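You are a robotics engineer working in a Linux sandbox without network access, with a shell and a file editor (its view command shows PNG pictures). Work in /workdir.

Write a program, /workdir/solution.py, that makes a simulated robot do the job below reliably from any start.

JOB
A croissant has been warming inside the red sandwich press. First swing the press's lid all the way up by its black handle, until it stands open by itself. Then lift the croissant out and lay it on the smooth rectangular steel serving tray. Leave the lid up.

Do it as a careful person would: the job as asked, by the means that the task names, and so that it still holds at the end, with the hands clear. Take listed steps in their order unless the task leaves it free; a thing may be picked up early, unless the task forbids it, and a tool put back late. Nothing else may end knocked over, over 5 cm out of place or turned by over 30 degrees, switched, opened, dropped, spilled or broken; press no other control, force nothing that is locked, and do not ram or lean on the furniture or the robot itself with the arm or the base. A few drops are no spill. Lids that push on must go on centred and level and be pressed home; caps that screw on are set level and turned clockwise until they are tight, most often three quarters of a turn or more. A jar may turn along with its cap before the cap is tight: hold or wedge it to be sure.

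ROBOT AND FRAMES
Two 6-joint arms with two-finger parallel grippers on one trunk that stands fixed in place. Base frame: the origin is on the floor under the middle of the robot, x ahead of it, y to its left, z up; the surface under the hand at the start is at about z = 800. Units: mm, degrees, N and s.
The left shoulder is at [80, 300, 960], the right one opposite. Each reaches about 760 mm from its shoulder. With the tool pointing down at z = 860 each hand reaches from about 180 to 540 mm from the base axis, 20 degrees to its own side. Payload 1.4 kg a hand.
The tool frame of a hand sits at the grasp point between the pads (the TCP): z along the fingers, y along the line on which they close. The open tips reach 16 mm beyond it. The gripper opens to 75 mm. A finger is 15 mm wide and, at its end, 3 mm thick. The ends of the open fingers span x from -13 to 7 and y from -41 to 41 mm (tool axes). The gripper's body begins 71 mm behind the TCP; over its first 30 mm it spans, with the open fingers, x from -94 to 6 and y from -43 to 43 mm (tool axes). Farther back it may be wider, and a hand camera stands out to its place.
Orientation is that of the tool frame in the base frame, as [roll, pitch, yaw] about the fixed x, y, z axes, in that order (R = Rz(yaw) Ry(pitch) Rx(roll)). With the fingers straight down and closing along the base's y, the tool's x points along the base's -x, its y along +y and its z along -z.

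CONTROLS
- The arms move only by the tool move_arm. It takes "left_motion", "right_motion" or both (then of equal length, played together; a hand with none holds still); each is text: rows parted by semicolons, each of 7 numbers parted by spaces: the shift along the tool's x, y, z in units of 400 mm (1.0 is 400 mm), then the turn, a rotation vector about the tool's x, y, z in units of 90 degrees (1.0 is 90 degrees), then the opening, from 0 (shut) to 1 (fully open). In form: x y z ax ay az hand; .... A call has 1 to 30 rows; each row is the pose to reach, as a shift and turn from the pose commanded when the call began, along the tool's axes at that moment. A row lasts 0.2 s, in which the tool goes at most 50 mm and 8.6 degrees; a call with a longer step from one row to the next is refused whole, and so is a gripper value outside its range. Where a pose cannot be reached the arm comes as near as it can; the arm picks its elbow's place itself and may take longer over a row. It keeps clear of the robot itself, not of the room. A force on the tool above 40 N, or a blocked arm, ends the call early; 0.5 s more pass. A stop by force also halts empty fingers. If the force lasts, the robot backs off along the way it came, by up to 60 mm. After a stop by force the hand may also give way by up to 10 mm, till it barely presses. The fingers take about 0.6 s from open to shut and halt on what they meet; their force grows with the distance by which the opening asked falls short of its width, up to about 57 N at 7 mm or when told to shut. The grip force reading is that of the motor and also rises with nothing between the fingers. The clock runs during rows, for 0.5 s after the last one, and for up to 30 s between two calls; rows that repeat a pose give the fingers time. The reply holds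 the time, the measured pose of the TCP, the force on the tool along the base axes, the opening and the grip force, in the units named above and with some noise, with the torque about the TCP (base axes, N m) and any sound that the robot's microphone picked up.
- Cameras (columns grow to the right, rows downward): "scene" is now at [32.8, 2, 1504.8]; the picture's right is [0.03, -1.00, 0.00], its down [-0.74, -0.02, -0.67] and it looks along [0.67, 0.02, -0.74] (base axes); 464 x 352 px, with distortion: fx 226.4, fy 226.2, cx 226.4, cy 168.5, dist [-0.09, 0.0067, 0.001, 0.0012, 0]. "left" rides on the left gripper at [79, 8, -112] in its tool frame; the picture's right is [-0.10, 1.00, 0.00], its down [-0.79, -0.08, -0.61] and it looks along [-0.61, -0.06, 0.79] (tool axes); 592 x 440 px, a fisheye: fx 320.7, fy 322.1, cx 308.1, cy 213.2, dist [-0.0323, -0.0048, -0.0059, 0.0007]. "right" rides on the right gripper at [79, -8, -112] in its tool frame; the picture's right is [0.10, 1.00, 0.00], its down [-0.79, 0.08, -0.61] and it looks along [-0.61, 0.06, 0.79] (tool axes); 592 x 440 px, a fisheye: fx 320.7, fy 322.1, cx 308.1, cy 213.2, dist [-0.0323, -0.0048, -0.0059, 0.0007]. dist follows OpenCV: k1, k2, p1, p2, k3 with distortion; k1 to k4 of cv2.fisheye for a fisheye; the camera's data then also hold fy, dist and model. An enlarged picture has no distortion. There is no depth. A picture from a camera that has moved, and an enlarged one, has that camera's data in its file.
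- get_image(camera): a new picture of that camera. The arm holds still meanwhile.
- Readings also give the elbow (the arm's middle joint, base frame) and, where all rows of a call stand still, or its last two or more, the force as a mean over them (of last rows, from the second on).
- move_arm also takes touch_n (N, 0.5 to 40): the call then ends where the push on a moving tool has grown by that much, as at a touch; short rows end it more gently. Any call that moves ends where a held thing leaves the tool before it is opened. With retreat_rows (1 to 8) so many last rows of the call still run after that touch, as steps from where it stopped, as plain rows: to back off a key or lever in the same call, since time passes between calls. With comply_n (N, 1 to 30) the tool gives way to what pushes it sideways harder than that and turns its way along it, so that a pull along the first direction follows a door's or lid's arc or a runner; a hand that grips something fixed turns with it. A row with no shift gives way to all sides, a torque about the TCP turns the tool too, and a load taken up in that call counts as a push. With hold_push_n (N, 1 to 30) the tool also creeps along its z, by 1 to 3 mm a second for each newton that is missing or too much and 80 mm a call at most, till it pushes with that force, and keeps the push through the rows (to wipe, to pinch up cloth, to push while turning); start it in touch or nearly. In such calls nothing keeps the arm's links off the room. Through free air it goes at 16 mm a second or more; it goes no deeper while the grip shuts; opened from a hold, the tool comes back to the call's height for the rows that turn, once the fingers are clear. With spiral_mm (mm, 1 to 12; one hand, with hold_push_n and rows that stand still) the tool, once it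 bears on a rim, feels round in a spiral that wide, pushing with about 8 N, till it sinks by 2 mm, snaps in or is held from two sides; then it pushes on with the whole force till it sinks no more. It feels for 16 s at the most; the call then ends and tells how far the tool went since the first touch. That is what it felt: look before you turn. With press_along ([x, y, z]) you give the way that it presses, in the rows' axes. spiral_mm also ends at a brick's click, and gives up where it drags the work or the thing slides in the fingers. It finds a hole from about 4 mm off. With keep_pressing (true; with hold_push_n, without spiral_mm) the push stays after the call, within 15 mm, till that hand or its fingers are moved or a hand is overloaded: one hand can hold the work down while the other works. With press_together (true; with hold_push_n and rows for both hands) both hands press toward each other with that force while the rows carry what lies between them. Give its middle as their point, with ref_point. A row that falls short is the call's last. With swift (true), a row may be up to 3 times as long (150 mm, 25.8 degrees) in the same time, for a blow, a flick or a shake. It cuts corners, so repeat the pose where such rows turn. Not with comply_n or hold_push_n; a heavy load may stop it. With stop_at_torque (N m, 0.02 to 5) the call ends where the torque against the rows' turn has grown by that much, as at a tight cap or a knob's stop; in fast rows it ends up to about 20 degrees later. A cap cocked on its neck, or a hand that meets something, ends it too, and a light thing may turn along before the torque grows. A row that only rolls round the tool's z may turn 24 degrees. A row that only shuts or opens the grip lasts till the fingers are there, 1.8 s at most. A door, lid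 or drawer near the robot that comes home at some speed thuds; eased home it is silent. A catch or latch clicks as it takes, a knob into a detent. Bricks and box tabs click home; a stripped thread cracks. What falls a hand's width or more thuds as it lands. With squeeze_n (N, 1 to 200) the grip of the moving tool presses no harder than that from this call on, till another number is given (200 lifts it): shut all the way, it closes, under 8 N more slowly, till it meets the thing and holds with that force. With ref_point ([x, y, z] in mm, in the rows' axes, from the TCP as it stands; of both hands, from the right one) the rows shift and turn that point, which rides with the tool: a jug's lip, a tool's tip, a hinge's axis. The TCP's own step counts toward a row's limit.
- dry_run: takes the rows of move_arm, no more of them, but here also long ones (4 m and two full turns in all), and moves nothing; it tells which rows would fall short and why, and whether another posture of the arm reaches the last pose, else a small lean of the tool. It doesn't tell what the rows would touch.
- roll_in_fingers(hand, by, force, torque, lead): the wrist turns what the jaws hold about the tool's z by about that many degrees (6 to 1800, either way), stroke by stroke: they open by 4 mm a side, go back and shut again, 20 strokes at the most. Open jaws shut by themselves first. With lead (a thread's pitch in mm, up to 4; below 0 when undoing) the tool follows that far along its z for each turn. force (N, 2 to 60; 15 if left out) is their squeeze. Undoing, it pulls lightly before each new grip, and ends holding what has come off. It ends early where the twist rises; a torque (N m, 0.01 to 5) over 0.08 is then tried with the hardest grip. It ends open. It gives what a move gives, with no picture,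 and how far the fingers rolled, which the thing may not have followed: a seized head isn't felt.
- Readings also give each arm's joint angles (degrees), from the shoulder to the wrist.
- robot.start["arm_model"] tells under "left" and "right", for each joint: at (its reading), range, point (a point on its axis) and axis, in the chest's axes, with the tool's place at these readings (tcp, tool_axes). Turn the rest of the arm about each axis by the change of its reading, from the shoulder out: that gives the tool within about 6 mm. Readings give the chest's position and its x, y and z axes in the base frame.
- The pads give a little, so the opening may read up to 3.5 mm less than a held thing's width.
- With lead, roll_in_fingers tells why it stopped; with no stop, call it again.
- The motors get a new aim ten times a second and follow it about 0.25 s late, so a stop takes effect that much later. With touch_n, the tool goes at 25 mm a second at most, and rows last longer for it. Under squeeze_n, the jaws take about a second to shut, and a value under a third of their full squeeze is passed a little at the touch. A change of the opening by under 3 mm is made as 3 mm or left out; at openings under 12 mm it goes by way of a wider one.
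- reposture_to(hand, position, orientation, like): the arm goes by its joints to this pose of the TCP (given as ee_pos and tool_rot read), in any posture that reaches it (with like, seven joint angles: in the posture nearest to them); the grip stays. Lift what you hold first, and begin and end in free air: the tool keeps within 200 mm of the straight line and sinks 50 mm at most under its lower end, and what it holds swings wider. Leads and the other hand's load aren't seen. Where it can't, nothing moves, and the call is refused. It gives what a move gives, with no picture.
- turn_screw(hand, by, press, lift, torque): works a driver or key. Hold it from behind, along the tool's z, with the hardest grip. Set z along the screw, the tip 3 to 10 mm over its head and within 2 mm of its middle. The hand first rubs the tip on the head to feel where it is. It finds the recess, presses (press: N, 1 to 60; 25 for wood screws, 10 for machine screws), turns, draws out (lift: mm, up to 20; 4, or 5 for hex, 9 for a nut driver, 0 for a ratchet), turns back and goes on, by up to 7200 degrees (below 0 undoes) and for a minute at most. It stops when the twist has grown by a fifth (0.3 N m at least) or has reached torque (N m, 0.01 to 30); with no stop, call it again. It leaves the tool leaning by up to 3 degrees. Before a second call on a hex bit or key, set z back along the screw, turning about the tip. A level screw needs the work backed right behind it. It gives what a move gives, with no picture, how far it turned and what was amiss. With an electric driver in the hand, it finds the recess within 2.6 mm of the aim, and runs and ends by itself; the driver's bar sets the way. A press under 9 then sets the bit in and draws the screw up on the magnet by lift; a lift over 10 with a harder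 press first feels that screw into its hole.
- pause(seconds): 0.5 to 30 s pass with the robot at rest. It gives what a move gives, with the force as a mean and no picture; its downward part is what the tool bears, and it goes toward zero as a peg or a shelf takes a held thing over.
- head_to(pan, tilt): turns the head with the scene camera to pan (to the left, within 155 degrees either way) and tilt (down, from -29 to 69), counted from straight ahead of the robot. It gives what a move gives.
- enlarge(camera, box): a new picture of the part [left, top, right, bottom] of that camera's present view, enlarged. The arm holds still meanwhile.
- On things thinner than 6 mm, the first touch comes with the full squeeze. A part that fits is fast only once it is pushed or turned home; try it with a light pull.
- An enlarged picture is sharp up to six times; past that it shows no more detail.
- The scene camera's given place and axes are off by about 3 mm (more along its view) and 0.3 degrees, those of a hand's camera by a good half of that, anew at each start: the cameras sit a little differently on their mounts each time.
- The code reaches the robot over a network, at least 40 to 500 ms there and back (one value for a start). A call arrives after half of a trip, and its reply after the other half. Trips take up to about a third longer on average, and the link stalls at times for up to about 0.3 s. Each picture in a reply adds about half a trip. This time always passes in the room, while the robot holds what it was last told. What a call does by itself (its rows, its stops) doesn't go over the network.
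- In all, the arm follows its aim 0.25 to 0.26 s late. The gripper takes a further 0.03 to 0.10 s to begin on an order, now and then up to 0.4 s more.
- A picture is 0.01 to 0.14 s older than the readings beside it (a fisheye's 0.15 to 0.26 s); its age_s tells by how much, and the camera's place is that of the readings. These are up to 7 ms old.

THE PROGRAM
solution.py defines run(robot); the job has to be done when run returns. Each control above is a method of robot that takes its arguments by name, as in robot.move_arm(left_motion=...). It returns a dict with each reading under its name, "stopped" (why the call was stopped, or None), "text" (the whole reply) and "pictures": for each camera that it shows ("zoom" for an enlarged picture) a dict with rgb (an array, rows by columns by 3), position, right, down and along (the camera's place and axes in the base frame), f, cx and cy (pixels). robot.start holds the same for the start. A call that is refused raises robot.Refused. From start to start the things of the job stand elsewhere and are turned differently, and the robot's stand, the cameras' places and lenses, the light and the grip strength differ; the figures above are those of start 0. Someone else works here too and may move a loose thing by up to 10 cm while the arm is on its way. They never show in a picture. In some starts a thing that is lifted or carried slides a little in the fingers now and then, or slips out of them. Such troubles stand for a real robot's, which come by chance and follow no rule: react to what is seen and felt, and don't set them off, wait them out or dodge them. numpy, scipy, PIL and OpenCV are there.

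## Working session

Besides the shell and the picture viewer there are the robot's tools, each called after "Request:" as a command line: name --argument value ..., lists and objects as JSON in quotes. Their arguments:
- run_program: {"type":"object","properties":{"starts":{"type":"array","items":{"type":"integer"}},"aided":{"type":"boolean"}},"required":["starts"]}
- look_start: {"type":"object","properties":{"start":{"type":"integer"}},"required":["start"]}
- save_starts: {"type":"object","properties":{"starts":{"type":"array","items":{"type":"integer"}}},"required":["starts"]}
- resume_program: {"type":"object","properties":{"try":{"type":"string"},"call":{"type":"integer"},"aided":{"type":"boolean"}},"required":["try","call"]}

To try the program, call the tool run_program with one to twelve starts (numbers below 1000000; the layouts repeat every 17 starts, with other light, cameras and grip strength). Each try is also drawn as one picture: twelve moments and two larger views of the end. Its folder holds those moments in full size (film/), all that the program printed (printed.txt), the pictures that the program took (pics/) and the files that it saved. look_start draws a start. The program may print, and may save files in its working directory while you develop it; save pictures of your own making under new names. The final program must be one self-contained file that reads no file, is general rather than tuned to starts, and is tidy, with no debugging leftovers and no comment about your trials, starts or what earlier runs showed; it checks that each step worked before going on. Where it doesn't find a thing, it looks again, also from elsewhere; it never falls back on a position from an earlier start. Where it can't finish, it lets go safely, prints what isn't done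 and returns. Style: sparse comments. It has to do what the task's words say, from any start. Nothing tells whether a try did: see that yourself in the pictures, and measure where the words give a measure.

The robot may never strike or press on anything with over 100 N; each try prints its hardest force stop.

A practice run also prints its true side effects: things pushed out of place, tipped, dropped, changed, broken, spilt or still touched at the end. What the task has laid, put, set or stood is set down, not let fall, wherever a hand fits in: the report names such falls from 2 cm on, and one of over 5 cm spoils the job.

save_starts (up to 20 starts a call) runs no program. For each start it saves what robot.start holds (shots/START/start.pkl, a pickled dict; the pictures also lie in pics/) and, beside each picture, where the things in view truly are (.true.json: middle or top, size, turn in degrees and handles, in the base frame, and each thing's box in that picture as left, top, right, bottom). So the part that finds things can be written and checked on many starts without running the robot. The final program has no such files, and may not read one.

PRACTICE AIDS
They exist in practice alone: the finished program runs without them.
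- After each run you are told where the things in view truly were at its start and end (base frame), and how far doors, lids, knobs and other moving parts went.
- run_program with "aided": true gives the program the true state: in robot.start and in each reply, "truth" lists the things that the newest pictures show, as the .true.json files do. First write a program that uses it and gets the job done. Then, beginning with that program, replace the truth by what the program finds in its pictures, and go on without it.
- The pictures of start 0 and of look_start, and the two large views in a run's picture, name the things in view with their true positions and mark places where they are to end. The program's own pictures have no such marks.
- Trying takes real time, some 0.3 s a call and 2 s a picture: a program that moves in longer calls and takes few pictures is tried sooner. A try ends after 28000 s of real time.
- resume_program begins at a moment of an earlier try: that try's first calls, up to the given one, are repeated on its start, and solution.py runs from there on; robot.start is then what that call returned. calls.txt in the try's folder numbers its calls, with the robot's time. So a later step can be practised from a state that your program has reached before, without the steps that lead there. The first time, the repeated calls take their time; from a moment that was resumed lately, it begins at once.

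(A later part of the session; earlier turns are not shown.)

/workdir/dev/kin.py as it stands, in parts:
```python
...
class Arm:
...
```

Request:
run_program --starts '[1,2,3,4]' --aided true

```text
start 1: the program ran to its end; ended at 42 s after 35 calls; force stops 0; side effects: none; picture: runs/004_start1/film.png
truly, at the start (base frame, mm): sandwich press plate middle [545.0, 190.0, 903.0], turned to 4.3 degrees (shut 0.0, open 100.0); wholemeal croissant middle [517.0, 190.0, 869.0]; serving tray middle [448.0, -176.0, 807.0], turned 175.0 degrees; ham and cheese sandwich middle [340.0, 430.0, 815.0]; syrup bottle middle [470.0, -370.0, 920.0], turned -180.0 degrees; sandwich press switch middle [429.0, 80.0, 828.0], turned to -7.0 degrees (shut -7.0, open 7.0); sandwich press middle [566.0, 190.0, 834.0], turned -90.0 degrees; cream key middle [565.0, 565.0, 1085.0], slid to -0.0 (shut 0.0, open 4.0)
truly, at the end (base frame, mm): sandwich press plate middle [516.0, 214.0, 904.0], turned to 4.5 degrees (shut 0.0, open 100.0); wholemeal croissant middle [490.0, 221.0, 869.0]; serving tray middle [448.0, -176.0, 807.0], turned 175.0 degrees; syrup bottle middle [470.0, -370.0, 920.0], turned -180.0 degrees; ham and cheese sandwich middle [340.0, 430.0, 815.0]; sandwich press switch middle [375.0, 138.0, 828.0], turned to -7.0 degrees (shut -7.0, open 7.0); sandwich press middle [536.0, 209.0, 834.0], turned -105.0 degrees; cream key middle [565.0, 565.0, 1085.0], slid to -0.0 (shut 0.0, open 4.0); power switch of the cream whipper middle [559.0, 695.0, 1000.0], turned to 90.0 degrees (shut 0.0, open 90.0)
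truly, parts that move: sandwich press plate turns from 0 (shut) to 100 (open) degrees: 4.3 at the start, 3.9 to 76.2 on the way, 4.5 at the end; sandwich press switch turns from -7 (shut) to 7 (open) degrees: -7 at the start, -7 to -7 on the way, -7 at the end; cream key slides from 0 (shut) to 4 (open) mm: -0 at the start, -0 to -0 on the way, -0 at the end; cream well lid turns from 0 (shut) to 88 (open) degrees: -0 at the start, -0 to -0 on the way, -0 at the end; power switch of the cream whipper turns from 0 (shut) to 90 (open) degrees: 90 at the start, 90 to 90 on the way, 90 at the end
96.  93.] None {}
   lid 34.4 [684.0, 190.0, 871.0] bar in tool [ -0.3   4.3 -17.3]
42 t 19.1 cmd [ 493.7  229.2 1108.8] err [-12.5   2.5 -36.7] rot [0.  6.8 0.7] F [-9.4 -0.7 -6.5] T [-0.2, -0.04, 0.29] w 19.5 15.9 q [  5. -12. 122.  11.  94.  92.] None {}
   lid 40.5 [684.0, 190.0, 871.0] bar in tool [  1.7   4.4 -17.3]
50 t 21.4 cmd [ 523.7  228.  1132.7] err [ -9.4   2.8 -32. ] rot [0.3 6.  1. ] F [-4.4 -0.1 -5.3] T [-0.16, 0.06, 0.06] w 19.2 16.8 q [  5.  -5. 109.  17.  95.  92.] None {}
   lid 48.8 [684.0, 190.0, 871.0] bar in tool [  0.6   3.9 -19. ]
58 t 23.6 cmd [ 556.1  228.  1150.6] err [ -9.9   2.7 -28.6] rot [0.5 5.5 1.1] F [-5.4  0.6 -3. ] T [-0.11, 0.23, 0.03] w 19.0 16.3 q [  4.   0. 103.  14.  94.  92.] None {}
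   lid 55.7 [684.0, 190.0, 871.0] bar in tool [  0.5   3.6 -20.8]
66 t 25.3 cmd [ 594.2  228.3 1164.9] err [ -6.7   1.6 -20.2] rot [0.5 4.  0.8] F [-5.3  0.7 -0.6] T [-0.07, 0.26, -0.07] w 19.0 16.4 q [ 4.  7. 95.  9. 94. 91.] None {}
   lid 64.3 [684.0, 190.0, 871.0] bar in tool [ -0.1   4.6 -21.3]
74 t 27.0 cmd [ 632.2  229.1 1171.9] err [ -4.6   2.1 -11. ] rot [0.5 2.4 0.8] F [-10.5   0.1  -3.7] T [0.06, 0.22, -0.06] w 19.0 17.1 q [ 4. 14. 89.  1. 94. 91.] None {}
   lid 72.2 [684.0, 190.0, 871.0] bar in tool [  1.1   4.4 -22.2]
78 t 28.6 cmd [ 651.8  228.9 1171.5] err [-4.6  1.8 -4.1] rot [0.5 1.2 0.5] F [-6.4  0.8 -0.6] T [0.02, 0.17, -0.02] w 19.0 17.1 q [ 4. 17. 87. -4. 94. 90.] None {}
   lid 76.0 [684.0, 190.0, 871.0] bar in tool [  0.7   4.4 -22.8]
78 t 29.9 cmd [ 651.7  229.1 1167.9] err [-3.3  1.3 -0.2] rot [0.4 0.4 0.4] F [-5.8  0.4 -1.8] T [0.13, 0.06, -0.07] w 19.0 16.8 q [ 4. 18. 87. -5. 94. 90.] None {}
   lid 76.2 [684.0, 190.0, 871.0] bar in tool [  0.4   4.5 -22. ]
 t 31.7 cmd [ 651.7  229.1 1167.9] err [-3.1  1.1  0.6] rot [0.4 0.1 0.3] F [-4.7  0.8 -1.4] T [0.08, 0.03, 0.12] w 38.0 0.1 q [ 4. 18. 87. -5. 94. 90.] None {}
   lid 73.5 [684.0, 190.0, 871.0] bar in tool [  0.2  10.5 -35.4]
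   lid 73.5 [684.0, 190.0, 871.0] bar in tool [  0.2  10.5 -35.4]
 t 36.9 cmd [ 582.6  229.4 1179.3] err [  4.8  -2.5 -32.7] rot [ 0.3  4.9 -0.4] F [ 4.2 -0.6 -4.5] T [-0.16, -0.25, 0.01] w 38.2 2.0 q [  4.   5. 102.  -3.  93.  91.] None {}
   lid 61.0 [684.0, 190.0, 871.0] bar in tool [ -2.6  14.7 -34.9]
 t 41.6 cmd [ 330.  330. 1000.] err [2.5 0.6 1.6] rot [-0.6 -0.2  0.4] F [2.2 1.1 0.8] T [-0.04, -0.03, 0.05] w 37.5 0.1 q [ -7.  -8. 107.  61.  87.  -6.] None {}
   lid 4.6 [650.0, 178.0, 871.0] bar in tool [  5.6 -34.9  97. ]

start 2: the program ran to its end; ended at 34 s after 37 calls; force stops 0; side effects: sandwich on the floor; press was pushed out of place; sandwich was pushed out of place; press lid is still touched; picture: runs/004_start2/film.png
truly, at the start (base frame, mm): sandwich press plate middle [595.0, 190.0, 903.0], turned to 4.3 degrees (shut 0.0, open 100.0); wholemeal croissant middle [567.0, 190.0, 869.0]; serving tray middle [455.0, -155.0, 807.0], turned 116.0 degrees; ham and cheese sandwich middle [390.0, 430.0, 815.0]; syrup bottle middle [520.0, -370.0, 920.0], turned -180.0 degrees; sandwich press switch middle [479.0, 80.0, 828.0], turned to -7.0 degrees (shut -7.0, open 7.0); sandwich press middle [616.0, 190.0, 834.0], turned -90.0 degrees
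truly, at the end (base frame, mm): sandwich press plate middle [486.0, 268.0, 1012.0], turned to 88.9 degrees (shut 0.0, open 100.0); wholemeal croissant middle [327.0, 357.0, 873.0]; serving tray middle [455.0, -155.0, 807.0], turned 116.0 degrees; syrup bottle middle [520.0, -370.0, 920.0], turned -180.0 degrees; cream key middle [615.0, 565.0, 1085.0], slid to -0.0 (shut 0.0, open 4.0); sandwich press middle [367.0, 336.0, 834.0], turned -120.0 degrees; cream well lid middle [692.0, 630.0, 1215.0], turned to -0.0 degrees (shut 0.0, open 88.0); sandwich press switch middle [193.0, 308.0, 828.0], turned to -7.0 degrees (shut -7.0, open 7.0)
truly, parts that move: sandwich press plate turns from 0 (shut) to 100 (open) degrees: 4.3 at the start, 3.8 to 93.2 on the way, 88.9 at the end; sandwich press switch turns from -7 (shut) to 7 (open) degrees: -7 at the start, -7 to -7 on the way, -7 at the end; cream key slides from 0 (shut) to 4 (open) mm: -0 at the start, -0 to -0 on the way, -0 at the end; cream well lid turns from 0 (shut) to 88 (open) degrees: -0 at the start, -0 to -0 on the way, -0 at the end
-10.4   0.4  -5.7] T [-0.38, 0.16, 0.55] w 19.2 16.0 q [ 4. 11. 90. 16. 94. 93.] None {}
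   lid 55.4 [736.0, 189.0, 871.0] bar in tool [ -2.3   6.6 -20.1]
66 t 20.4 cmd [ 643.   226.3 1163.7] err [ -5.9   4.5 -18.8] rot [-2.1  4.6  2.5] F [-2.9 -0.5 -1. ] T [-0.51, 0.18, 0.41] w 18.9 18.9 q [ 4. 18. 81. 12. 94. 92.] None {}
   lid 63.2 [736.0, 189.0, 871.0] bar in tool [ -1.4   7.6 -22.9]
74 t 21.6 cmd [ 681.8  227.5 1171.2] err [ -2.5   4.  -10. ] rot [-2.4  2.6  1.9] F [-12.1   0.1  -4.5] T [-0.34, 0.11, 0.48] w 18.9 19.8 q [ 3. 26. 73.  5. 93. 92.] None {}
   lid 71.3 [736.0, 189.0, 871.0] bar in tool [  0.3   6.6 -25.5]
82 t 22.9 cmd [ 721.6  228.  1174.5] err [-3.7  2.2 -1.6] rot [-2.5  1.3  1.1] F [-7.3 -0.3 -2.5] T [-0.44, 0.12, 0.13] w 18.9 19.6 q [ 3. 34. 66. -4. 93. 92.] None {}
   lid 78.4 [736.0, 189.0, 871.0] bar in tool [  0.    6.9 -28.3]
84 t 23.9 cmd [ 732.7  228.9 1171.5] err [-2.6  0.8  3.9] rot [-2.5  0.2  0.8] F [-6.   1.  -1.8] T [-0.48, -0.19, -0.03] w 18.9 18.8 q [ 3. 37. 62. -6. 93. 92.] None {}
   lid 80.6 [736.0, 189.0, 871.0] bar in tool [ -0.5   7.2 -28.7]
84 t 24.7 cmd [ 732.2  229.6 1168.8] err [-2.2  0.5  6.6] rot [-2.6 -0.3  0.5] F [-3.6 -0.3 -0.6] T [-0.52, -0.17, -0.07] w 18.9 19.4 q [ 3. 37. 62. -6. 93. 92.] None {}
   lid 80.6 [736.0, 189.0, 871.0] bar in tool [ -0.1   7.2 -28.6]
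 t 26.0 cmd [ 732.2  229.6 1168.8] err [-2.3  0.2  5.3] rot [-0.5 -0.3  0.3] F [-3.5  0.6  0.4] T [-0.05, 0.06, 0.01] w 37.8 0.1 q [ 3. 37. 62. -6. 93. 89.] None {}
   lid 80.5 [736.0, 189.0, 871.0] bar in tool [ -0.1   6.  -29.6]
   lid 80.5 [736.0, 189.0, 871.0] bar in tool [ -0.1   6.  -29.6]
 t 30.2 cmd [ 662.4  230.  1173.6] err [  2.5  -0.2 -21.7] rot [-0.6  3.3  0. ] F [ 8.7 -0.6  0.8] T [-0.22, -0.09, 0.17] w 37.8 0.5 q [  3.  21.  88. -12.  93.  90.] None {}
   lid 64.8 [736.0, 189.0, 871.0] bar in tool [ -1.9   8.4 -43.2]
 t 33.5 cmd [ 330.  330. 1000.] err [168.8 -64.8 171.8] rot [-54.6 -32.5  35.1] F [2.6 3.3 0.9] T [-1.09, 0.33, -0.27] w 30.1 13.2 q [-9. -4. 95. 24. 64. 59.] stopped in row 14 (left hand): the arm was blocked; the commanded pose is now the measured one {}
time: 33.5
left_ee_pos: [498.8, 265.2, 1171.8]
left_tool_rot: [-113.4, 18.7, -116.3]
left_contact_force: [2.6, 3.3, 0.9]
left_wrist_torque: [-1.09, 0.33, -0.27]
left_grip_width: 30.1
left_grasp_force: 13.2
left_joint angles: [-9.3, -3.9, 0.0, 94.9, 23.6, 64.4, 58.6]
left_elbow: [62.1, 299.8, 1222.9]
   lid 88.6 [469.0, 278.0, 872.0] bar in tool [-31.8  25.8 -35.6]

start 3: the program ran to its end; ended at 38 s after 37 calls; force stops 0; side effects: none; picture: runs/004_start3/film.png
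truly, at the start (base frame, mm): sandwich press plate middle [595.0, 190.0, 903.0], turned to 4.3 degrees (shut 0.0, open 100.0); wholemeal croissant middle [567.0, 190.0, 869.0]; serving tray middle [497.0, -148.0, 807.0], turned -169.0 degrees; ham and cheese sandwich middle [390.0, 430.0, 815.0]; syrup bottle middle [520.0, -370.0, 920.0], turned -180.0 degrees; sandwich press switch middle [479.0, 80.0, 828.0], turned to -7.0 degrees (shut -7.0, open 7.0); sandwich press middle [616.0, 190.0, 834.0], turned -90.0 degrees
truly, at the end (base frame, mm): sandwich press plate middle [779.0, 190.0, 1006.0], turned to 100.0 degrees (shut 0.0, open 100.0); wholemeal croissant middle [569.0, 190.0, 874.0]; serving tray middle [497.0, -148.0, 807.0], turned -169.0 degrees; ham and cheese sandwich middle [390.0, 430.0, 815.0]; syrup bottle middle [520.0, -370.0, 920.0], turned -180.0 degrees; sandwich press switch middle [479.0, 80.0, 828.0], turned to -7.0 degrees (shut -7.0, open 7.0); sandwich press middle [616.0, 190.0, 834.0], turned -90.0 degrees; cream key middle [615.0, 565.0, 1085.0], slid to -0.0 (shut 0.0, open 4.0)
truly, parts that move: sandwich press plate turns from 0 (shut) to 100 (open) degrees: 4.3 at the start, 4.2 to 100 on the way, 100 at the end; sandwich press switch turns from -7 (shut) to 7 (open) degrees: -7 at the start, -7 to -7 on the way, -7 at the end; cream key slides from 0 (shut) to 4 (open) mm: -0 at the start, -0 to -0 on the way, -0 at the end; cream well lid turns from 0 (shut) to 88 (open) degrees: -0 at the start, -0 to -0 on the way, -0 at the end
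d 41.3 [734.0, 190.0, 871.0] bar in tool [  0.1   1.3 -16.7]
50 t 18.9 cmd [ 573.9  229.  1138.5] err [-14.3   0.8 -41.7] rot [ 4.8  7.6 -2.4] F [-8.3  1.5 -7.8] T [0.36, 0.09, -0.62] w 20.2 18.6 q [ 4.  5. 98. 18. 93. 91.] None {}
   lid 48.3 [734.0, 190.0, 871.0] bar in tool [ -0.    1.3 -17.6]
58 t 20.4 cmd [ 609.7  229.4 1157.5] err [-13.6  -0.1 -37.1] rot [ 4.4  7.1 -2.3] F [-9.4  1.6 -4.7] T [0.44, 0.28, -0.68] w 20.1 17.6 q [ 4. 11. 90. 15. 93. 91.] None {}
   lid 56.1 [734.0, 190.0, 871.0] bar in tool [ -0.6   0.9 -20.9]
66 t 21.8 cmd [ 646.5  230.1 1170.3] err [ -9.3  -0.3 -29.7] rot [ 4.1  5.7 -1.8] F [-1.4  1.2 -0.3] T [0.43, 0.3, -0.55] w 19.7 16.0 q [ 4. 18. 81. 12. 93. 90.] None {}
   lid 64.3 [734.0, 190.0, 871.0] bar in tool [ -0.2   1.3 -23.4]
74 t 23.2 cmd [ 683.7  230.2 1177.3] err [ -7.8  -0.6 -22.2] rot [ 3.8  4.3 -1.3] F [-11.6   1.3  -4.2] T [0.46, 0.19, -0.32] w 19.6 19.7 q [ 3. 26. 74.  6. 93. 89.] None {}
   lid 71.7 [734.0, 190.0, 871.0] bar in tool [ -0.4   0.5 -24.6]
82 t 24.6 cmd [ 724.3  230.3 1180.6] err [ -5.   -2.6 -13.3] rot [ 3.3  2.8 -0.8] F [-14.6   1.9  -5.2] T [0.47, 0.11, -0.39] w 19.7 20.7 q [ 3. 35. 65. -3. 93. 89.] None {}
   lid 80.0 [734.0, 190.0, 871.0] bar in tool [ -2.3   0.2 -24.5]
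90 t 26.0 cmd [ 764.9  231.3 1179.1] err [-2.9 -2.2 -5.8] rot [ 3.2  1.6 -0.4] F [-10.1   1.6  -2.2] T [0.54, 0.21, -0.26] w 19.7 20.2 q [  3.  46.  52. -10.  93.  88.] None {}
   lid 88.5 [734.0, 190.0, 871.0] bar in tool [ -0.9   0.6 -22. ]
90 t 27.1 cmd [ 763.9  231.1 1175.4] err [-2.  -2.2 -2.1] rot [ 3.2  1.  -0.2] F [-2.2  0.   0.6] T [0.54, 0.16, -0.17] w 19.6 19.4 q [  3.  46.  52. -10.  93.  88.] None {}
   lid 88.5 [734.0, 190.0, 871.0] bar in tool [ -1.1   0.6 -21.9]
 t 28.7 cmd [ 763.9  231.1 1175.4] err [-2.1 -3.2 -2.1] rot [ 3.5  1.  -0.3] F [ 1.6 -0.2  1.5] T [0.05, 0.01, 0.01] w 37.6 0.1 q [  3.  46.  52. -10.  93.  88.] None {}
   lid 100.0 [734.0, 190.0, 871.0] bar in tool [-1.9  9.6 37.9]
   lid 100.0 [734.0, 190.0, 871.0] bar in tool [-1.9  9.6 37.9]
 t 33.4 cmd [ 694.   230.8 1172. ] err [ 2.9  1.5 -7.4] rot [ 3.6  2.  -0.3] F [4.6 0.  0.7] T [0.04, 0.06, 0.02] w 37.6 0.1 q [  3.  29.  82. -21.  93.  88.] None {}
   lid 100.0 [734.0, 190.0, 871.0] bar in tool [  2.1   1.  103.1]
 t 37.4 cmd [ 330.  330. 1000.] err [ 0.4 12.2 12.7] rot [ 2.9  0.9 -0.1] F [5.6 0.6 3.3] T [-0.09, 0.0, 0.05] w 37.6 0.0 q [ -7.  -8. 104.  64.  90.  -8.] None {}
   lid 100.0 [734.0, 190.0, 871.0] bar in tool [-495.5 -103.6    4.8]

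start 4: the program ran to its end; ended at 37 s after 39 calls; force stops 0; side effects: none; picture: runs/004_start4/film.png
truly, at the start (base frame, mm): sandwich press plate middle [595.0, 190.0, 903.0], turned to 4.3 degrees (shut 0.0, open 100.0); wholemeal croissant middle [567.0, 190.0, 869.0]; serving tray middle [539.0, -157.0, 807.0], turned -81.0 degrees; ham and cheese sandwich middle [390.0, 430.0, 815.0]; syrup bottle middle [520.0, -370.0, 920.0], turned -180.0 degrees; sandwich press switch middle [479.0, 80.0, 828.0], turned to -7.0 degrees (shut -7.0, open 7.0); sandwich press middle [616.0, 190.0, 834.0], turned -90.0 degrees
truly, at the end (base frame, mm): sandwich press plate middle [780.0, 190.0, 1006.0], turned to 100.0 degrees (shut 0.0, open 100.0); wholemeal croissant middle [569.0, 190.0, 873.0]; serving tray middle [539.0, -157.0, 807.0], turned -81.0 degrees; ham and cheese sandwich middle [390.0, 430.0, 815.0]; syrup bottle middle [520.0, -370.0, 920.0], turned -180.0 degrees; sandwich press switch middle [479.0, 80.0, 828.0], turned to -7.0 degrees (shut -7.0, open 7.0); sandwich press middle [616.0, 190.0, 834.0], turned -90.0 degrees; cream key middle [615.0, 565.0, 1085.0], slid to -0.0 (shut 0.0, open 4.0)
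truly, parts that move: sandwich press plate turns from 0 (shut) to 100 (open) degrees: 4.3 at the start, 4.3 to 100 on the way, 100 at the end; sandwich press switch turns from -7 (shut) to 7 (open) degrees: -7 at the start, -7 to -7 on the way, -7 at the end; cream key slides from 0 (shut) to 4 (open) mm: -0 at the start, -0 to -0 on the way, -0 at the end; cream well lid turns from 0 (shut) to 88 (open) degrees: -0 at the start, -0 to -0 on the way, -0 at the end
4 [734.0, 190.0, 871.0] bar in tool [  1.   -0.1 -19.2]
58 t 19.0 cmd [ 609.9  228.5 1159.5] err [-13.    0.5 -40.4] rot [ 3.5  7.7 -1.3] F [-8.8  1.2 -5.4] T [0.32, 0.26, -0.29] w 20.1 18.4 q [ 4. 12. 90. 16. 94. 91.] None {}
   lid 56.3 [734.0, 190.0, 871.0] bar in tool [ -1.1  -0.1 -21.3]
66 t 20.2 cmd [ 646.2  229.7 1172.4] err [ -9.3   0.7 -33.9] rot [ 3.3  6.4 -1.1] F [-8.   2.  -4.1] T [0.23, 0.24, -0.35] w 19.5 15.9 q [ 4. 18. 81. 12. 93. 90.] None {}
   lid 64.2 [734.0, 190.0, 871.0] bar in tool [  0.3  -0.7 -23.9]
74 t 22.0 cmd [ 683.7  229.6 1179.6] err [ -6.2   0.4 -26.7] rot [ 3.1  5.  -0.8] F [-7.6  0.6 -2.6] T [0.34, 0.25, -0.25] w 19.1 19.6 q [ 3. 26. 73.  6. 93. 90.] None {}
   lid 71.7 [734.0, 190.0, 871.0] bar in tool [ -0.1  -1.  -26.7]
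82 t 23.5 cmd [ 723.4  229.8 1182.8] err [ -3.6  -1.4 -18.9] rot [ 2.5  3.7 -0.4] F [-12.6   0.8  -5. ] T [0.36, 0.26, -0.32] w 19.1 20.4 q [ 3. 35. 65. -2. 93. 89.] None {}
   lid 79.6 [734.0, 190.0, 871.0] bar in tool [ -1.7  -2.7 -27.3]
90 t 24.9 cmd [ 764.3  230.7 1181.9] err [ -2.8  -1.7 -11.3] rot [ 2.4  2.7 -0.5] F [ 1.5 -0.3  1.7] T [0.26, 0.18, -0.26] w 19.1 19.8 q [ 3. 46. 52. -9. 92. 89.] None {}
   lid 87.6 [734.0, 190.0, 871.0] bar in tool [ -0.9  -2.9 -26.5]
96 t 26.1 cmd [ 795.1  230.8 1176.6] err [ 0.3 -0.6 -6.3] rot [ 2.5  1.8 -0.1] F [-16.1   0.3  -2.3] T [0.38, 0.2, -0.07] w 19.1 19.7 q [  3.  61.  31. -10.  92.  88.] None {}
   lid 94.1 [734.0, 190.0, 871.0] bar in tool [  0.2  -3.2 -26.2]
96 t 27.2 cmd [ 793.5  230.3 1174. ] err [ 1.5 -1.5 -3.4] rot [ 2.4  0.3 -0.1] F [-5.9  0.1 -0.7] T [0.43, 0.21, -0.08] w 19.1 19.4 q [  3.  60.  33. -12.  92.  88.] None {}
   lid 94.0 [734.0, 190.0, 871.0] bar in tool [ -1.2  -3.3 -25.8]
 t 28.9 cmd [ 793.5  230.3 1174. ] err [ 1.6 -1.8 -5.3] rot [ 2.7  0.8 -0. ] F [ 0.5 -0.1  0. ] T [-0.02, -0.11, 0.01] w 37.3 0.6 q [  3.  60.  33. -11.  92.  88.] None {}
   lid 100.0 [734.0, 190.0, 871.0] bar in tool [-1.4  4.4  4.3]
   lid 100.0 [734.0, 190.0, 871.0] bar in tool [-1.4  4.4  4.3]
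 t 33.2 cmd [ 724.4  230.  1163.2] err [ 3.6  0.6 -8.9] rot [ 0.5  1.  -0.4] F [11.1 -0.2  0. ] T [0.02, 0.11, -0.02] w 37.3 0.0 q [  3.  38.  76. -32.  93.  90.] None {}
   lid 100.0 [734.0, 190.0, 871.0] bar in tool [ 0.4 -0.7 72.8]
 t 37.2 cmd [ 330.  330. 1000.] err [ 3.3  1.  -0.1] rot [-0.4 -0.3  0.3] F [ 1.   1.8 -0.5] T [-0.07, -0.08, 0.01] w 37.3 0.0 q [ -7.  -8. 108.  60.  87.  -6.] None {}
   lid 100.0 [734.0, 190.0, 871.0] bar in tool [-494.3 -104.2    7.5]
```

```bash
cd /workdir; cat > dev/k2.py <<'E'
from kin import *
import json
np.set_printoptions(precision=1,suppress=True,linewidth=200)
for side in ('left','right'):
    A=Arm(side)
    P=A.pt
    # wrist centre
    a6,a7=A.ax[4],A.ax[5]
    t=np.linalg.lstsq(np.c_[a6,-a7],P[5]-P[4],rcond=None)[0]; W=P[4]+t[0]*a6
    print(side,'L1',np.linalg.norm(P[2]-P[1]),'L2',np.linalg.norm(P[3]-P[2]),'L3',np.linalg.norm(W-P[3]),'W in tool',A.R.T@(W-A.tcp))
    d=P[3]-P[2]; print(A.at[1]+A.at[2]-np.degrees(np.arctan2(np.hypot(d[0],d[1]),d[2])))
for i in range(17):
    s=pickle.load(open(f'/workdir/shots/{i}/start.pkl','rb'))
    m=s['arm_model']['left']; P=np.array(m['point'])
    sc=s['pictures']['scene']; l=s['pictures']['left']
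    R=Rot.from_euler('xyz',s['left_tool_rot'],degrees=True).as_matrix()
    print(i,P[0],round(np.linalg.norm(P[3]-P[1]),1),sc['f'],sc['cx'],sc['cy'],sc['rgb'].shape,sc['dist'][:2]*100,l['f'],l['rgb'].shape,R.T@(l['position']-s['left_ee_pos']),R.T@l['along']*100)
E
cd dev; python3 k2.py
```

```text
left L1 264.0248851907713 L2 252.24850841977238 L3 73.99022490285414 W in tool [ -43.9   -0.  -166.3]
13.7651274836048
right L1 263.99157183516303 L2 252.27203570748785 L3 74.04675794959196 W in tool [ -44.     0.  -166.3]
13.767367845814633
0 [ 60.  300.  -40.9] 264.0 226.4 226.4 168.5 (352, 464, 3) [-9.   0.7] 320.7 (440, 592, 3) [  77.7    7.2 -111.5] [-60.8  -6.1  79.2]
1 [ 60.  300.  -40.9] 264.0 242.7 226.4 168.5 (352, 464, 3) [-9.   0.7] 320.7 (440, 592, 3) [  77.6    7.3 -111.5] [-60.8  -6.   79.2]
2 [ 60.  300.  -40.9] 264.0 245.8 226.4 168.5 (352, 464, 3) [-9.   0.7] 320.7 (440, 592, 3) [  77.8    7.3 -111.6] [-61.  -6.  79.]
3 [ 60.  300.  -40.9] 264.0 276.6 226.4 168.5 (352, 464, 3) [-9.   0.7] 320.7 (440, 592, 3) [  77.8    7.4 -111.6] [-60.8  -6.1  79.1]
4 [ 60.  300.  -40.9] 264.0 276.0 226.4 168.5 (352, 464, 3) [-9.   0.7] 320.7 (440, 592, 3) [  77.9    7.5 -111.5] [-60.8  -5.9  79.1]
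5 [ 60.  300.  -40.9] 264.1 272.3 226.4 168.5 (352, 464, 3) [-9.   0.7] 320.7 (440, 592, 3) [  77.7    7.1 -111.2] [-61.   -5.7  79.1]
6 [ 60.  300.  -40.9] 264.0 222.9 226.4 168.5 (352, 464, 3) [-9.   0.7] 320.7 (440, 592, 3) [  77.6    7.4 -111.7] [-61.   -5.8  79. ]
7 [ 60.  300.  -40.9] 264.0 251.4 226.4 168.5 (352, 464, 3) [-9.   0.7] 320.7 (440, 592, 3) [  77.3    7.4 -111.5] [-60.8  -6.   79.1]
8 [ 60.  300.  -40.9] 264.0 267.8 226.4 168.5 (352, 464, 3) [-9.   0.7] 320.7 (440, 592, 3) [  77.5    7.7 -111.5] [-60.9  -6.1  79.1]
9 [ 60.  300.  -40.9] 264.0 268.3 226.4 168.5 (352, 464, 3) [-9.   0.7] 320.7 (440, 592, 3) [  77.5    7.1 -111.4] [-61.   -5.7  79.1]
10 [ 60.  300.  -40.9] 264.0 261.2 226.4 168.5 (352, 464, 3) [-9.   0.7] 320.7 (440, 592, 3) [  77.4    7.4 -111.7] [-61.   -6.1  79. ]
11 [ 60.  300.  -40.9] 264.0 236.8 226.4 168.5 (352, 464, 3) [-9.   0.7] 320.7 (440, 592, 3) [  77.7    7.4 -111.3] [-60.9  -6.1  79.1]
12 [ 60.  300.  -40.9] 264.0 226.4 226.4 168.5 (352, 464, 3) [-9.   0.7] 320.7 (440, 592, 3) [  77.3    7.2 -111.8] [-60.9  -5.9  79.1]
13 [ 60.  300.  -40.9] 264.0 231.6 226.4 168.5 (352, 464, 3) [-9.   0.7] 320.7 (440, 592, 3) [  77.4    7.3 -111.6] [-60.9  -5.9  79.1]
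14 [ 60.  300.  -40.9] 264.0 244.7 226.4 168.5 (352, 464, 3) [-9.   0.7] 320.7 (440, 592, 3) [  77.7    7.5 -111.6] [-61.  -6.  79.]
15 [ 60.  300.  -40.9] 264.0 236.9 226.4 168.5 (352, 464, 3) [-9.   0.7] 320.7 (440, 592, 3) [  77.5    7.1 -111.5] [-61.   -5.8  79. ]
16 [ 60.  300.  -40.9] 264.0 276.9 226.4 168.5 (352, 464, 3) [-9.   0.7] 320.7 (440, 592, 3) [  77.4    7.1 -111.6] [-60.8  -5.8  79.2]
```

```bash
cd /workdir; cat > dev/lib1.py <<'E'
import numpy as np, pickle, cv2
from scipy.spatial.transform import Rotation as Rot
np.set_printoptions(precision=1,suppress=True,linewidth=200)
LOGF=open('log.txt','w'); REC=[]
def log(*a): print(*a,file=LOGF,flush=True)
def rec(tag,r,H=None):
    REC.append((tag,{k:v for k,v in r.items() if k!='text'},None if H is None else dict(H.last)))
    return r
def dump(): pickle.dump(REC,open('rec.pkl','wb'))
def rot(axis,deg): return Rot.from_euler(axis,deg,degrees=True).as_matrix()
def tool(pitch,yaw=0,roll=0,swing=0):
    return rot('z',yaw)@rot('y',pitch-90)@np.diag([-1.,1,-1])@rot('z',roll)@rot('y',swing)
def slack(side,p,R):
    W=p+R@np.array([-44,0,-166.3]); d=W[:2]-[60,300 if side=='left' else -300]; r=np.hypot(*d)
    u=np.r_[d/r,0]; n=np.array([-u[1],u[0],0]); zt=R[:,2]
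    a5=(np.arctan2(zt@u,zt[2])+.8)%(2*np.pi)-.8
    rr,hh=r-20-74*np.sin(a5),W[2]-960-74*np.cos(a5); D=np.hypot(rr,hh); L1,L2=264,252.3
    ac=lambda c:np.degrees(np.arccos(np.clip(c,-1,1)))
    q2=np.degrees(np.arctan2(rr,hh))-ac((L1*L1+D*D-L2*L2)/(2*L1*D)); q4=193.8-ac((L1*L1+L2*L2-D*D)/(2*L1*L2))
    q5=np.degrees(a5)-q2-q4; q6=np.degrees(np.arcsin(zt@n))
    x0=np.cross(n,u*np.sin(a5)+[0,0,np.cos(a5)]); q7=np.degrees(np.arctan2(np.cross(x0,R[:,0])@zt,x0@R[:,0]))
    return min(L1+L2-D,2*min(q2+88,118-q2,175-q4,88-abs(q5),88-abs(q6),118-abs(q7)))
def leaned(side,p,R,need=8):
    d=p[:2]-[60,300 if side=='left' else -300]; ax=np.r_[d[1],-d[0],0]/np.hypot(*d)
    for a in range(0,40):
        Q=Rot.from_rotvec(ax*np.radians(a)).as_matrix()@R
        if slack(side,p,Q)>=need: return Q
    return R
class Hand:
    def __init__(s,robot,side):
        s.robot=robot; s.side=side; s.read(robot.start); s.cp,s.cR=s.p.copy(),s.R.copy(); s.g=s.width/75
    def read(s,r):
        s.last=r; n=s.side
        s.p=np.array(r[n+'_ee_pos']); s.R=rot('xyz',r[n+'_tool_rot']); s.width=r[n+'_grip_width']; s.F=np.array(r[n+'_contact_force']); s.q=np.array(r[n+'_joint angles'])
    def go(s,poses,g=None,step=40,turn=7,hold=0,tag='',**kw):
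        if g is not None: s.g=g
        rows=[];p0,R0=s.cp,s.cR
        for p,R in poses:
            p=np.array(p,float)
            v=Rot.from_matrix(R0.T@R).as_rotvec()
            n=int(max(1,np.ceil(np.linalg.norm(p-p0)/step),np.ceil(np.degrees(np.linalg.norm(v))/turn)))
            rows+=[(p0+(p-p0)*k/n,R0@Rot.from_rotvec(v*k/n).as_matrix()) for k in range(1,n+1)]
            p0,R0=p,R
        rows+=[(p0,R0)]*hold
        for i in range(0,len(rows),30):
            ch=rows[i:i+30]
            t=';'.join(' '.join('%.5f'%x for x in [*(s.cR.T@(p-s.cp)/400),*(Rot.from_matrix(s.cR.T@R).as_rotvec(degrees=True)/90),s.g]) for p,R in ch)
            r=s.robot.move_arm(**{s.side+'_motion':t},**kw); s.read(r)
            s.cp,s.cR=ch[-1]
            ex=[l for l in r['text'].split('\n') if not l.startswith(('left_','right_','time','chest','head','left joints','right joints'))]
            log(s.side[0],tag,'t',r['time'],'cmd',s.cp,'err',s.p-s.cp,'rot',Rot.from_matrix(s.R@s.cR.T).as_rotvec(degrees=True),'F',s.F,'w',s.width,r[s.side+'_grasp_force'],'q',s.q[[0,1,3,4,5,6]].round(),'sl %.0f'%min(slack(s.side,*x) for x in ch),r['stopped'] or '',ex or '')
            if r['stopped']:
                s.cp,s.cR=s.p.copy(),s.R.copy(); break
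        return r
    def aim(s,p,R,k=1.0,**kw):
        w=Rot.from_matrix(s.cR@s.R.T).as_rotvec()
        return s.go([(p+k*(s.cp-s.p),Rot.from_rotvec(k*w).as_matrix()@R)],**kw)
def truth(r,name):
    for t in r.get('truth',[]):
        if t['name']==name: return t
def project(c,P):
    d=np.atleast_2d(P)-c['position']; x,y,z=d@c['right'],d@c['down'],d@c['along']
    x,y=x/z,y/z; r2=x*x+y*y; k=c.get('dist')
    if c.get('model')=='fisheye':
        r=np.sqrt(r2)+1e-9; t=np.arctan(r); s=t*(1+k[0]*t**2+k[1]*t**4+k[2]*t**6+k[3]*t**8)/r; x,y=x*s,y*s
    elif k is not None:
        s=1+k[0]*r2+k[1]*r2**2+k[4]*r2**3
        x,y=x*s+2*k[2]*x*y+k[3]*(r2+2*x*x),y*s+k[2]*(r2+2*y*y)+2*k[3]*x*y
    return np.c_[c['cx']+c['f']*x,c['cy']+c.get('fy',c['f'])*y]
E
cat > dev/e3.py <<'E'
def run(robot):
    try: run2(robot)
    finally: dump()
def run2(robot):
    L=Hand(robot,'left'); Rr=Hand(robot,'right')
    rec('start',robot.start)
    sc=robot.start['pictures']['scene']
    def zoom(tag,c,half,z0,z1):
        P=np.array([[c[0]+i*half,c[1]+j*half,z] for i in(-1,1) for j in (-1,1) for z in (z0,z1)])
        uv=project(sc,P); lo=np.maximum(uv.min(0),0); hi=np.minimum(uv.max(0),[463,351])
        return rec(tag,robot.enlarge(camera='scene',box=[int(lo[0]),int(lo[1]),int(hi[0]),int(hi[1])]),L)
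    t=truth(robot.start,'sandwich press plate'); piv=np.array(t['pivot'],float)
    tray=truth(robot.start,'serving tray'); pc=piv[:2]-[130,0]
    def arc(a,dy=40): 
        a=np.radians(a+2.75); return piv+[-301.3*np.cos(a),dy,301.3*np.sin(a)]
    Rr.go([([230,-300,930],tool(90)),([160,-440,930],tool(90,-55))])
    L.go([(L.cp+[-20,0,50],L.cR),([230,380,960],tool(85,20))])
    rec('scene0',robot.get_image(camera='scene'),L)
    zoom('press0',pc,190,800,920); zoom('tray0',tray['centre'],260,800,815)
    R=tool(30,0,-90); h=arc(4.3)
    L.go([(h-60*R[:,2]+[0,0,20],R),(h-60*R[:,2],R)],g=0.7)
    zoom('press1',pc,190,800,920); rec('bar0',robot.get_image(camera='left'),L)
    L.aim(h+14*R[:,2]+[0,0,3],R,step=20)
    rec('bar1',robot.get_image(camera='left'),L)
    L.go([],g=0,hold=2,squeeze_n=20)
    log('bar in tool',L.R.T@(h-L.p))
    pit=lambda a: np.interp(a,[0,50,70,85,100],[30,30,18,0,-16])
    for a in list(range(10,99,8)):
        gam=np.interp(a,[0,50,80],[0.85,0.8,0.5])
        R=tool(pit(a),0,-90)
        while a>80 and slack('left',arc(a)+22*R[:,2],R)<6: a-=0.5
        L.aim(arc(a)+np.interp(a,[40,80],[14,22])*R[:,2],R,gam,tag=str(a),step=15,turn=3)
    r=zoom('lid0',piv[:2]-[90,0],200,800,1190); t=truth(r,'sandwich press plate'); log('lid',t and t['now'])
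    L.go([],g=0.5,hold=3)
    r=zoom('lid1',piv[:2]-[90,0],200,800,1190); t=truth(r,'sandwich press plate'); log('lid',t and t['now'])
    L.go([(L.cp-80*L.cR[:,2],L.cR)],step=25)
    L.go([([330,330,1020],tool(60,-30,0)),([260,340,980],tool(65,-30,0))],g=1)
    zoom('lid2',piv[:2]-[90,0],200,800,1190)
    r=zoom('cr0',pc,150,850,890); cr=truth(r,'wholemeal croissant'); log(cr)
    c=np.array(cr['centre'],float); g=np.array([c[0]+3,c[1],876.])
    R=leaned('left',g,tool(55,-85,0))
    log('lean',R[:,2]*100,R[:,1]*100)
    up=lambda h:(g+[0,0,h],leaned('left',g+[0,0,h],R))
    L.go([(g+[-120,40,110],R),up(90),up(65)])
    rec('h65',robot.get_image(camera='left'),L)
    L.aim(*up(38),step=15)
    rec('h38',robot.get_image(camera='left'),L); zoom('s38',pc,150,850,890)
    L.aim(*up(15),step=10)
    L.aim(*up(0),step=10)
    rec('h0',robot.get_image(camera='left'),L); zoom('s0',pc,150,850,890)
    L.go([],g=0,hold=2,squeeze_n=4)
    r=rec('hg',robot.get_image(camera='left'),L); log(truth(r,'wholemeal croissant'))
    z0=L.p[2]
    L.aim(*up(40),step=15)
    r=rec('hl',robot.get_image(camera='left'),L); log(truth(r,'wholemeal croissant'))
    T=np.array(tray['centre'],float); d=T[:2]-[60,300]; yaw=np.degrees(np.arctan2(d[1],d[0])); u=d/np.hypot(*d)
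    Q=tool(54,yaw,0); p=np.array([*T[:2],803+z0-855])
    while slack('left',p,Q)<8: p[:2]-=u*2
    log('place',p,T)
    up=lambda h:(p+[0,0,h],leaned('left',p+[0,0,h],Q))
    L.go([up(z0+45-p[2])],step=25,turn=5)
    L.go([up(45)],step=15)
    rec('t45',robot.get_image(camera='left'),L); zoom('tray1',T,260,800,815)
    L.aim(*up(12),step=10); L.aim(*up(-2),step=8)
    r=rec('t0',robot.get_image(camera='left'),L); log(truth(r,'wholemeal croissant'))
    L.go([],g=1,hold=3)
    L.go([up(50)],step=15)
    L.go([([300,100,980],Q),([260,340,980],tool(65,-30,0))])
    r=zoom('tray2',T,260,800,815); log(truth(r,'wholemeal croissant'))
    rec('scene1',robot.get_image(camera='scene'),L)
E
cat dev/lib1.py dev/e3.py > solution.py
```

```text
(no output)
```

Request:
run_program --starts '[0,11]' --aided true

```text
start 0: the program ran to its end; ended at 64 s after 55 calls; force stops 0; side effects: none; picture: runs/005_start0/film.png
truly, at the start (base frame, mm): sandwich press plate middle [545.0, 140.0, 903.0], turned to 4.3 degrees (shut 0.0, open 100.0); serving tray middle [503.0, -198.0, 807.0], turned -142.0 degrees; ham and cheese sandwich middle [340.0, 380.0, 815.0]; syrup bottle middle [470.0, -420.0, 920.0], turned -180.0 degrees; sandwich press switch middle [429.0, 30.0, 828.0], turned to -7.0 degrees (shut -7.0, open 7.0); sandwich press middle [566.0, 140.0, 834.0], turned -90.0 degrees; cream key middle [565.0, 515.0, 1085.0], slid to -0.0 (shut 0.0, open 4.0); power switch of the cream whipper middle [559.0, 645.0, 1000.0], turned to 90.0 degrees (shut 0.0, open 90.0); highball middle [742.0, -320.0, 1145.0], turned -105.0 degrees
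truly, at the end (base frame, mm): sandwich press plate middle [730.0, 140.0, 1006.0], turned to 100.0 degrees (shut 0.0, open 100.0); wholemeal croissant middle [479.0, -169.0, 819.0]; serving tray middle [503.0, -198.0, 807.0], turned -142.0 degrees; ham and cheese sandwich middle [340.0, 380.0, 815.0]; syrup bottle middle [470.0, -420.0, 920.0], turned -180.0 degrees; cream key middle [565.0, 515.0, 1085.0], slid to -0.0 (shut 0.0, open 4.0); sandwich press switch middle [429.0, 31.0, 828.0], turned to -7.0 degrees (shut -7.0, open 7.0); sandwich press middle [566.0, 140.0, 834.0], turned -90.0 degrees; power switch of the cream whipper middle [559.0, 645.0, 1000.0], turned to 90.0 degrees (shut 0.0, open 90.0)
truly, parts that move: sandwich press plate turns from 0 (shut) to 100 (open) degrees: 4.3 at the start, 4 to 100 on the way, 100 at the end; sandwich press switch turns from -7 (shut) to 7 (open) degrees: -7 at the start, -7 to -7 on the way, -7 at the end; cream key slides from 0 (shut) to 4 (open) mm: -0 at the start, -0 to -0 on the way, -0 at the end; power switch of the cream whipper turns from 0 (shut) to 90 (open) degrees: 90 at the start, 90 to 90 on the way, 90 at the end; cream well lid turns from 0 (shut) to 88 (open) degrees: -0 at the start, -0 to -0 on the way, -0 at the end

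start 11: the program ran to its end; ended at 88 s after 55 calls; force stops 0; side effects: none; picture: runs/005_start11/film.png
truly, at the start (base frame, mm): sandwich press plate middle [595.0, 140.0, 903.0], turned to 4.3 degrees (shut 0.0, open 100.0); wholemeal croissant middle [567.0, 140.0, 869.0]; serving tray middle [517.0, -160.0, 807.0], turned -78.0 degrees; ham and cheese sandwich middle [390.0, 380.0, 815.0]; syrup bottle middle [520.0, -420.0, 920.0], turned -180.0 degrees; sandwich press switch middle [479.0, 30.0, 828.0], turned to -7.0 degrees (shut -7.0, open 7.0); sandwich press middle [616.0, 140.0, 834.0], turned -90.0 degrees; cream key middle [615.0, 515.0, 1085.0], slid to -0.0 (shut 0.0, open 4.0)
truly, at the end (base frame, mm): sandwich press plate middle [780.0, 140.0, 1006.0], turned to 100.0 degrees (shut 0.0, open 100.0); wholemeal croissant middle [515.0, -119.0, 817.0]; serving tray middle [517.0, -160.0, 807.0], turned -78.0 degrees; ham and cheese sandwich middle [390.0, 380.0, 815.0]; sandwich press switch middle [479.0, 30.0, 828.0], turned to -7.0 degrees (shut -7.0, open 7.0); syrup bottle middle [520.0, -420.0, 920.0], turned -180.0 degrees; sandwich press middle [616.0, 140.0, 834.0], turned -90.0 degrees
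truly, parts that move: sandwich press plate turns from 0 (shut) to 100 (open) degrees: 4.3 at the start, 2.7 to 100 on the way, 100 at the end; sandwich press switch turns from -7 (shut) to 7 (open) degrees: -7 at the start, -7 to -7 on the way, -7 at the end; cream key slides from 0 (shut) to 4 (open) mm: -0 at the start, -0 to -0 on the way, -0 at the end; cream well lid turns from 0 (shut) to 88 (open) degrees: -0 at the start, -0 to -0 on the way, -0 at the end
```

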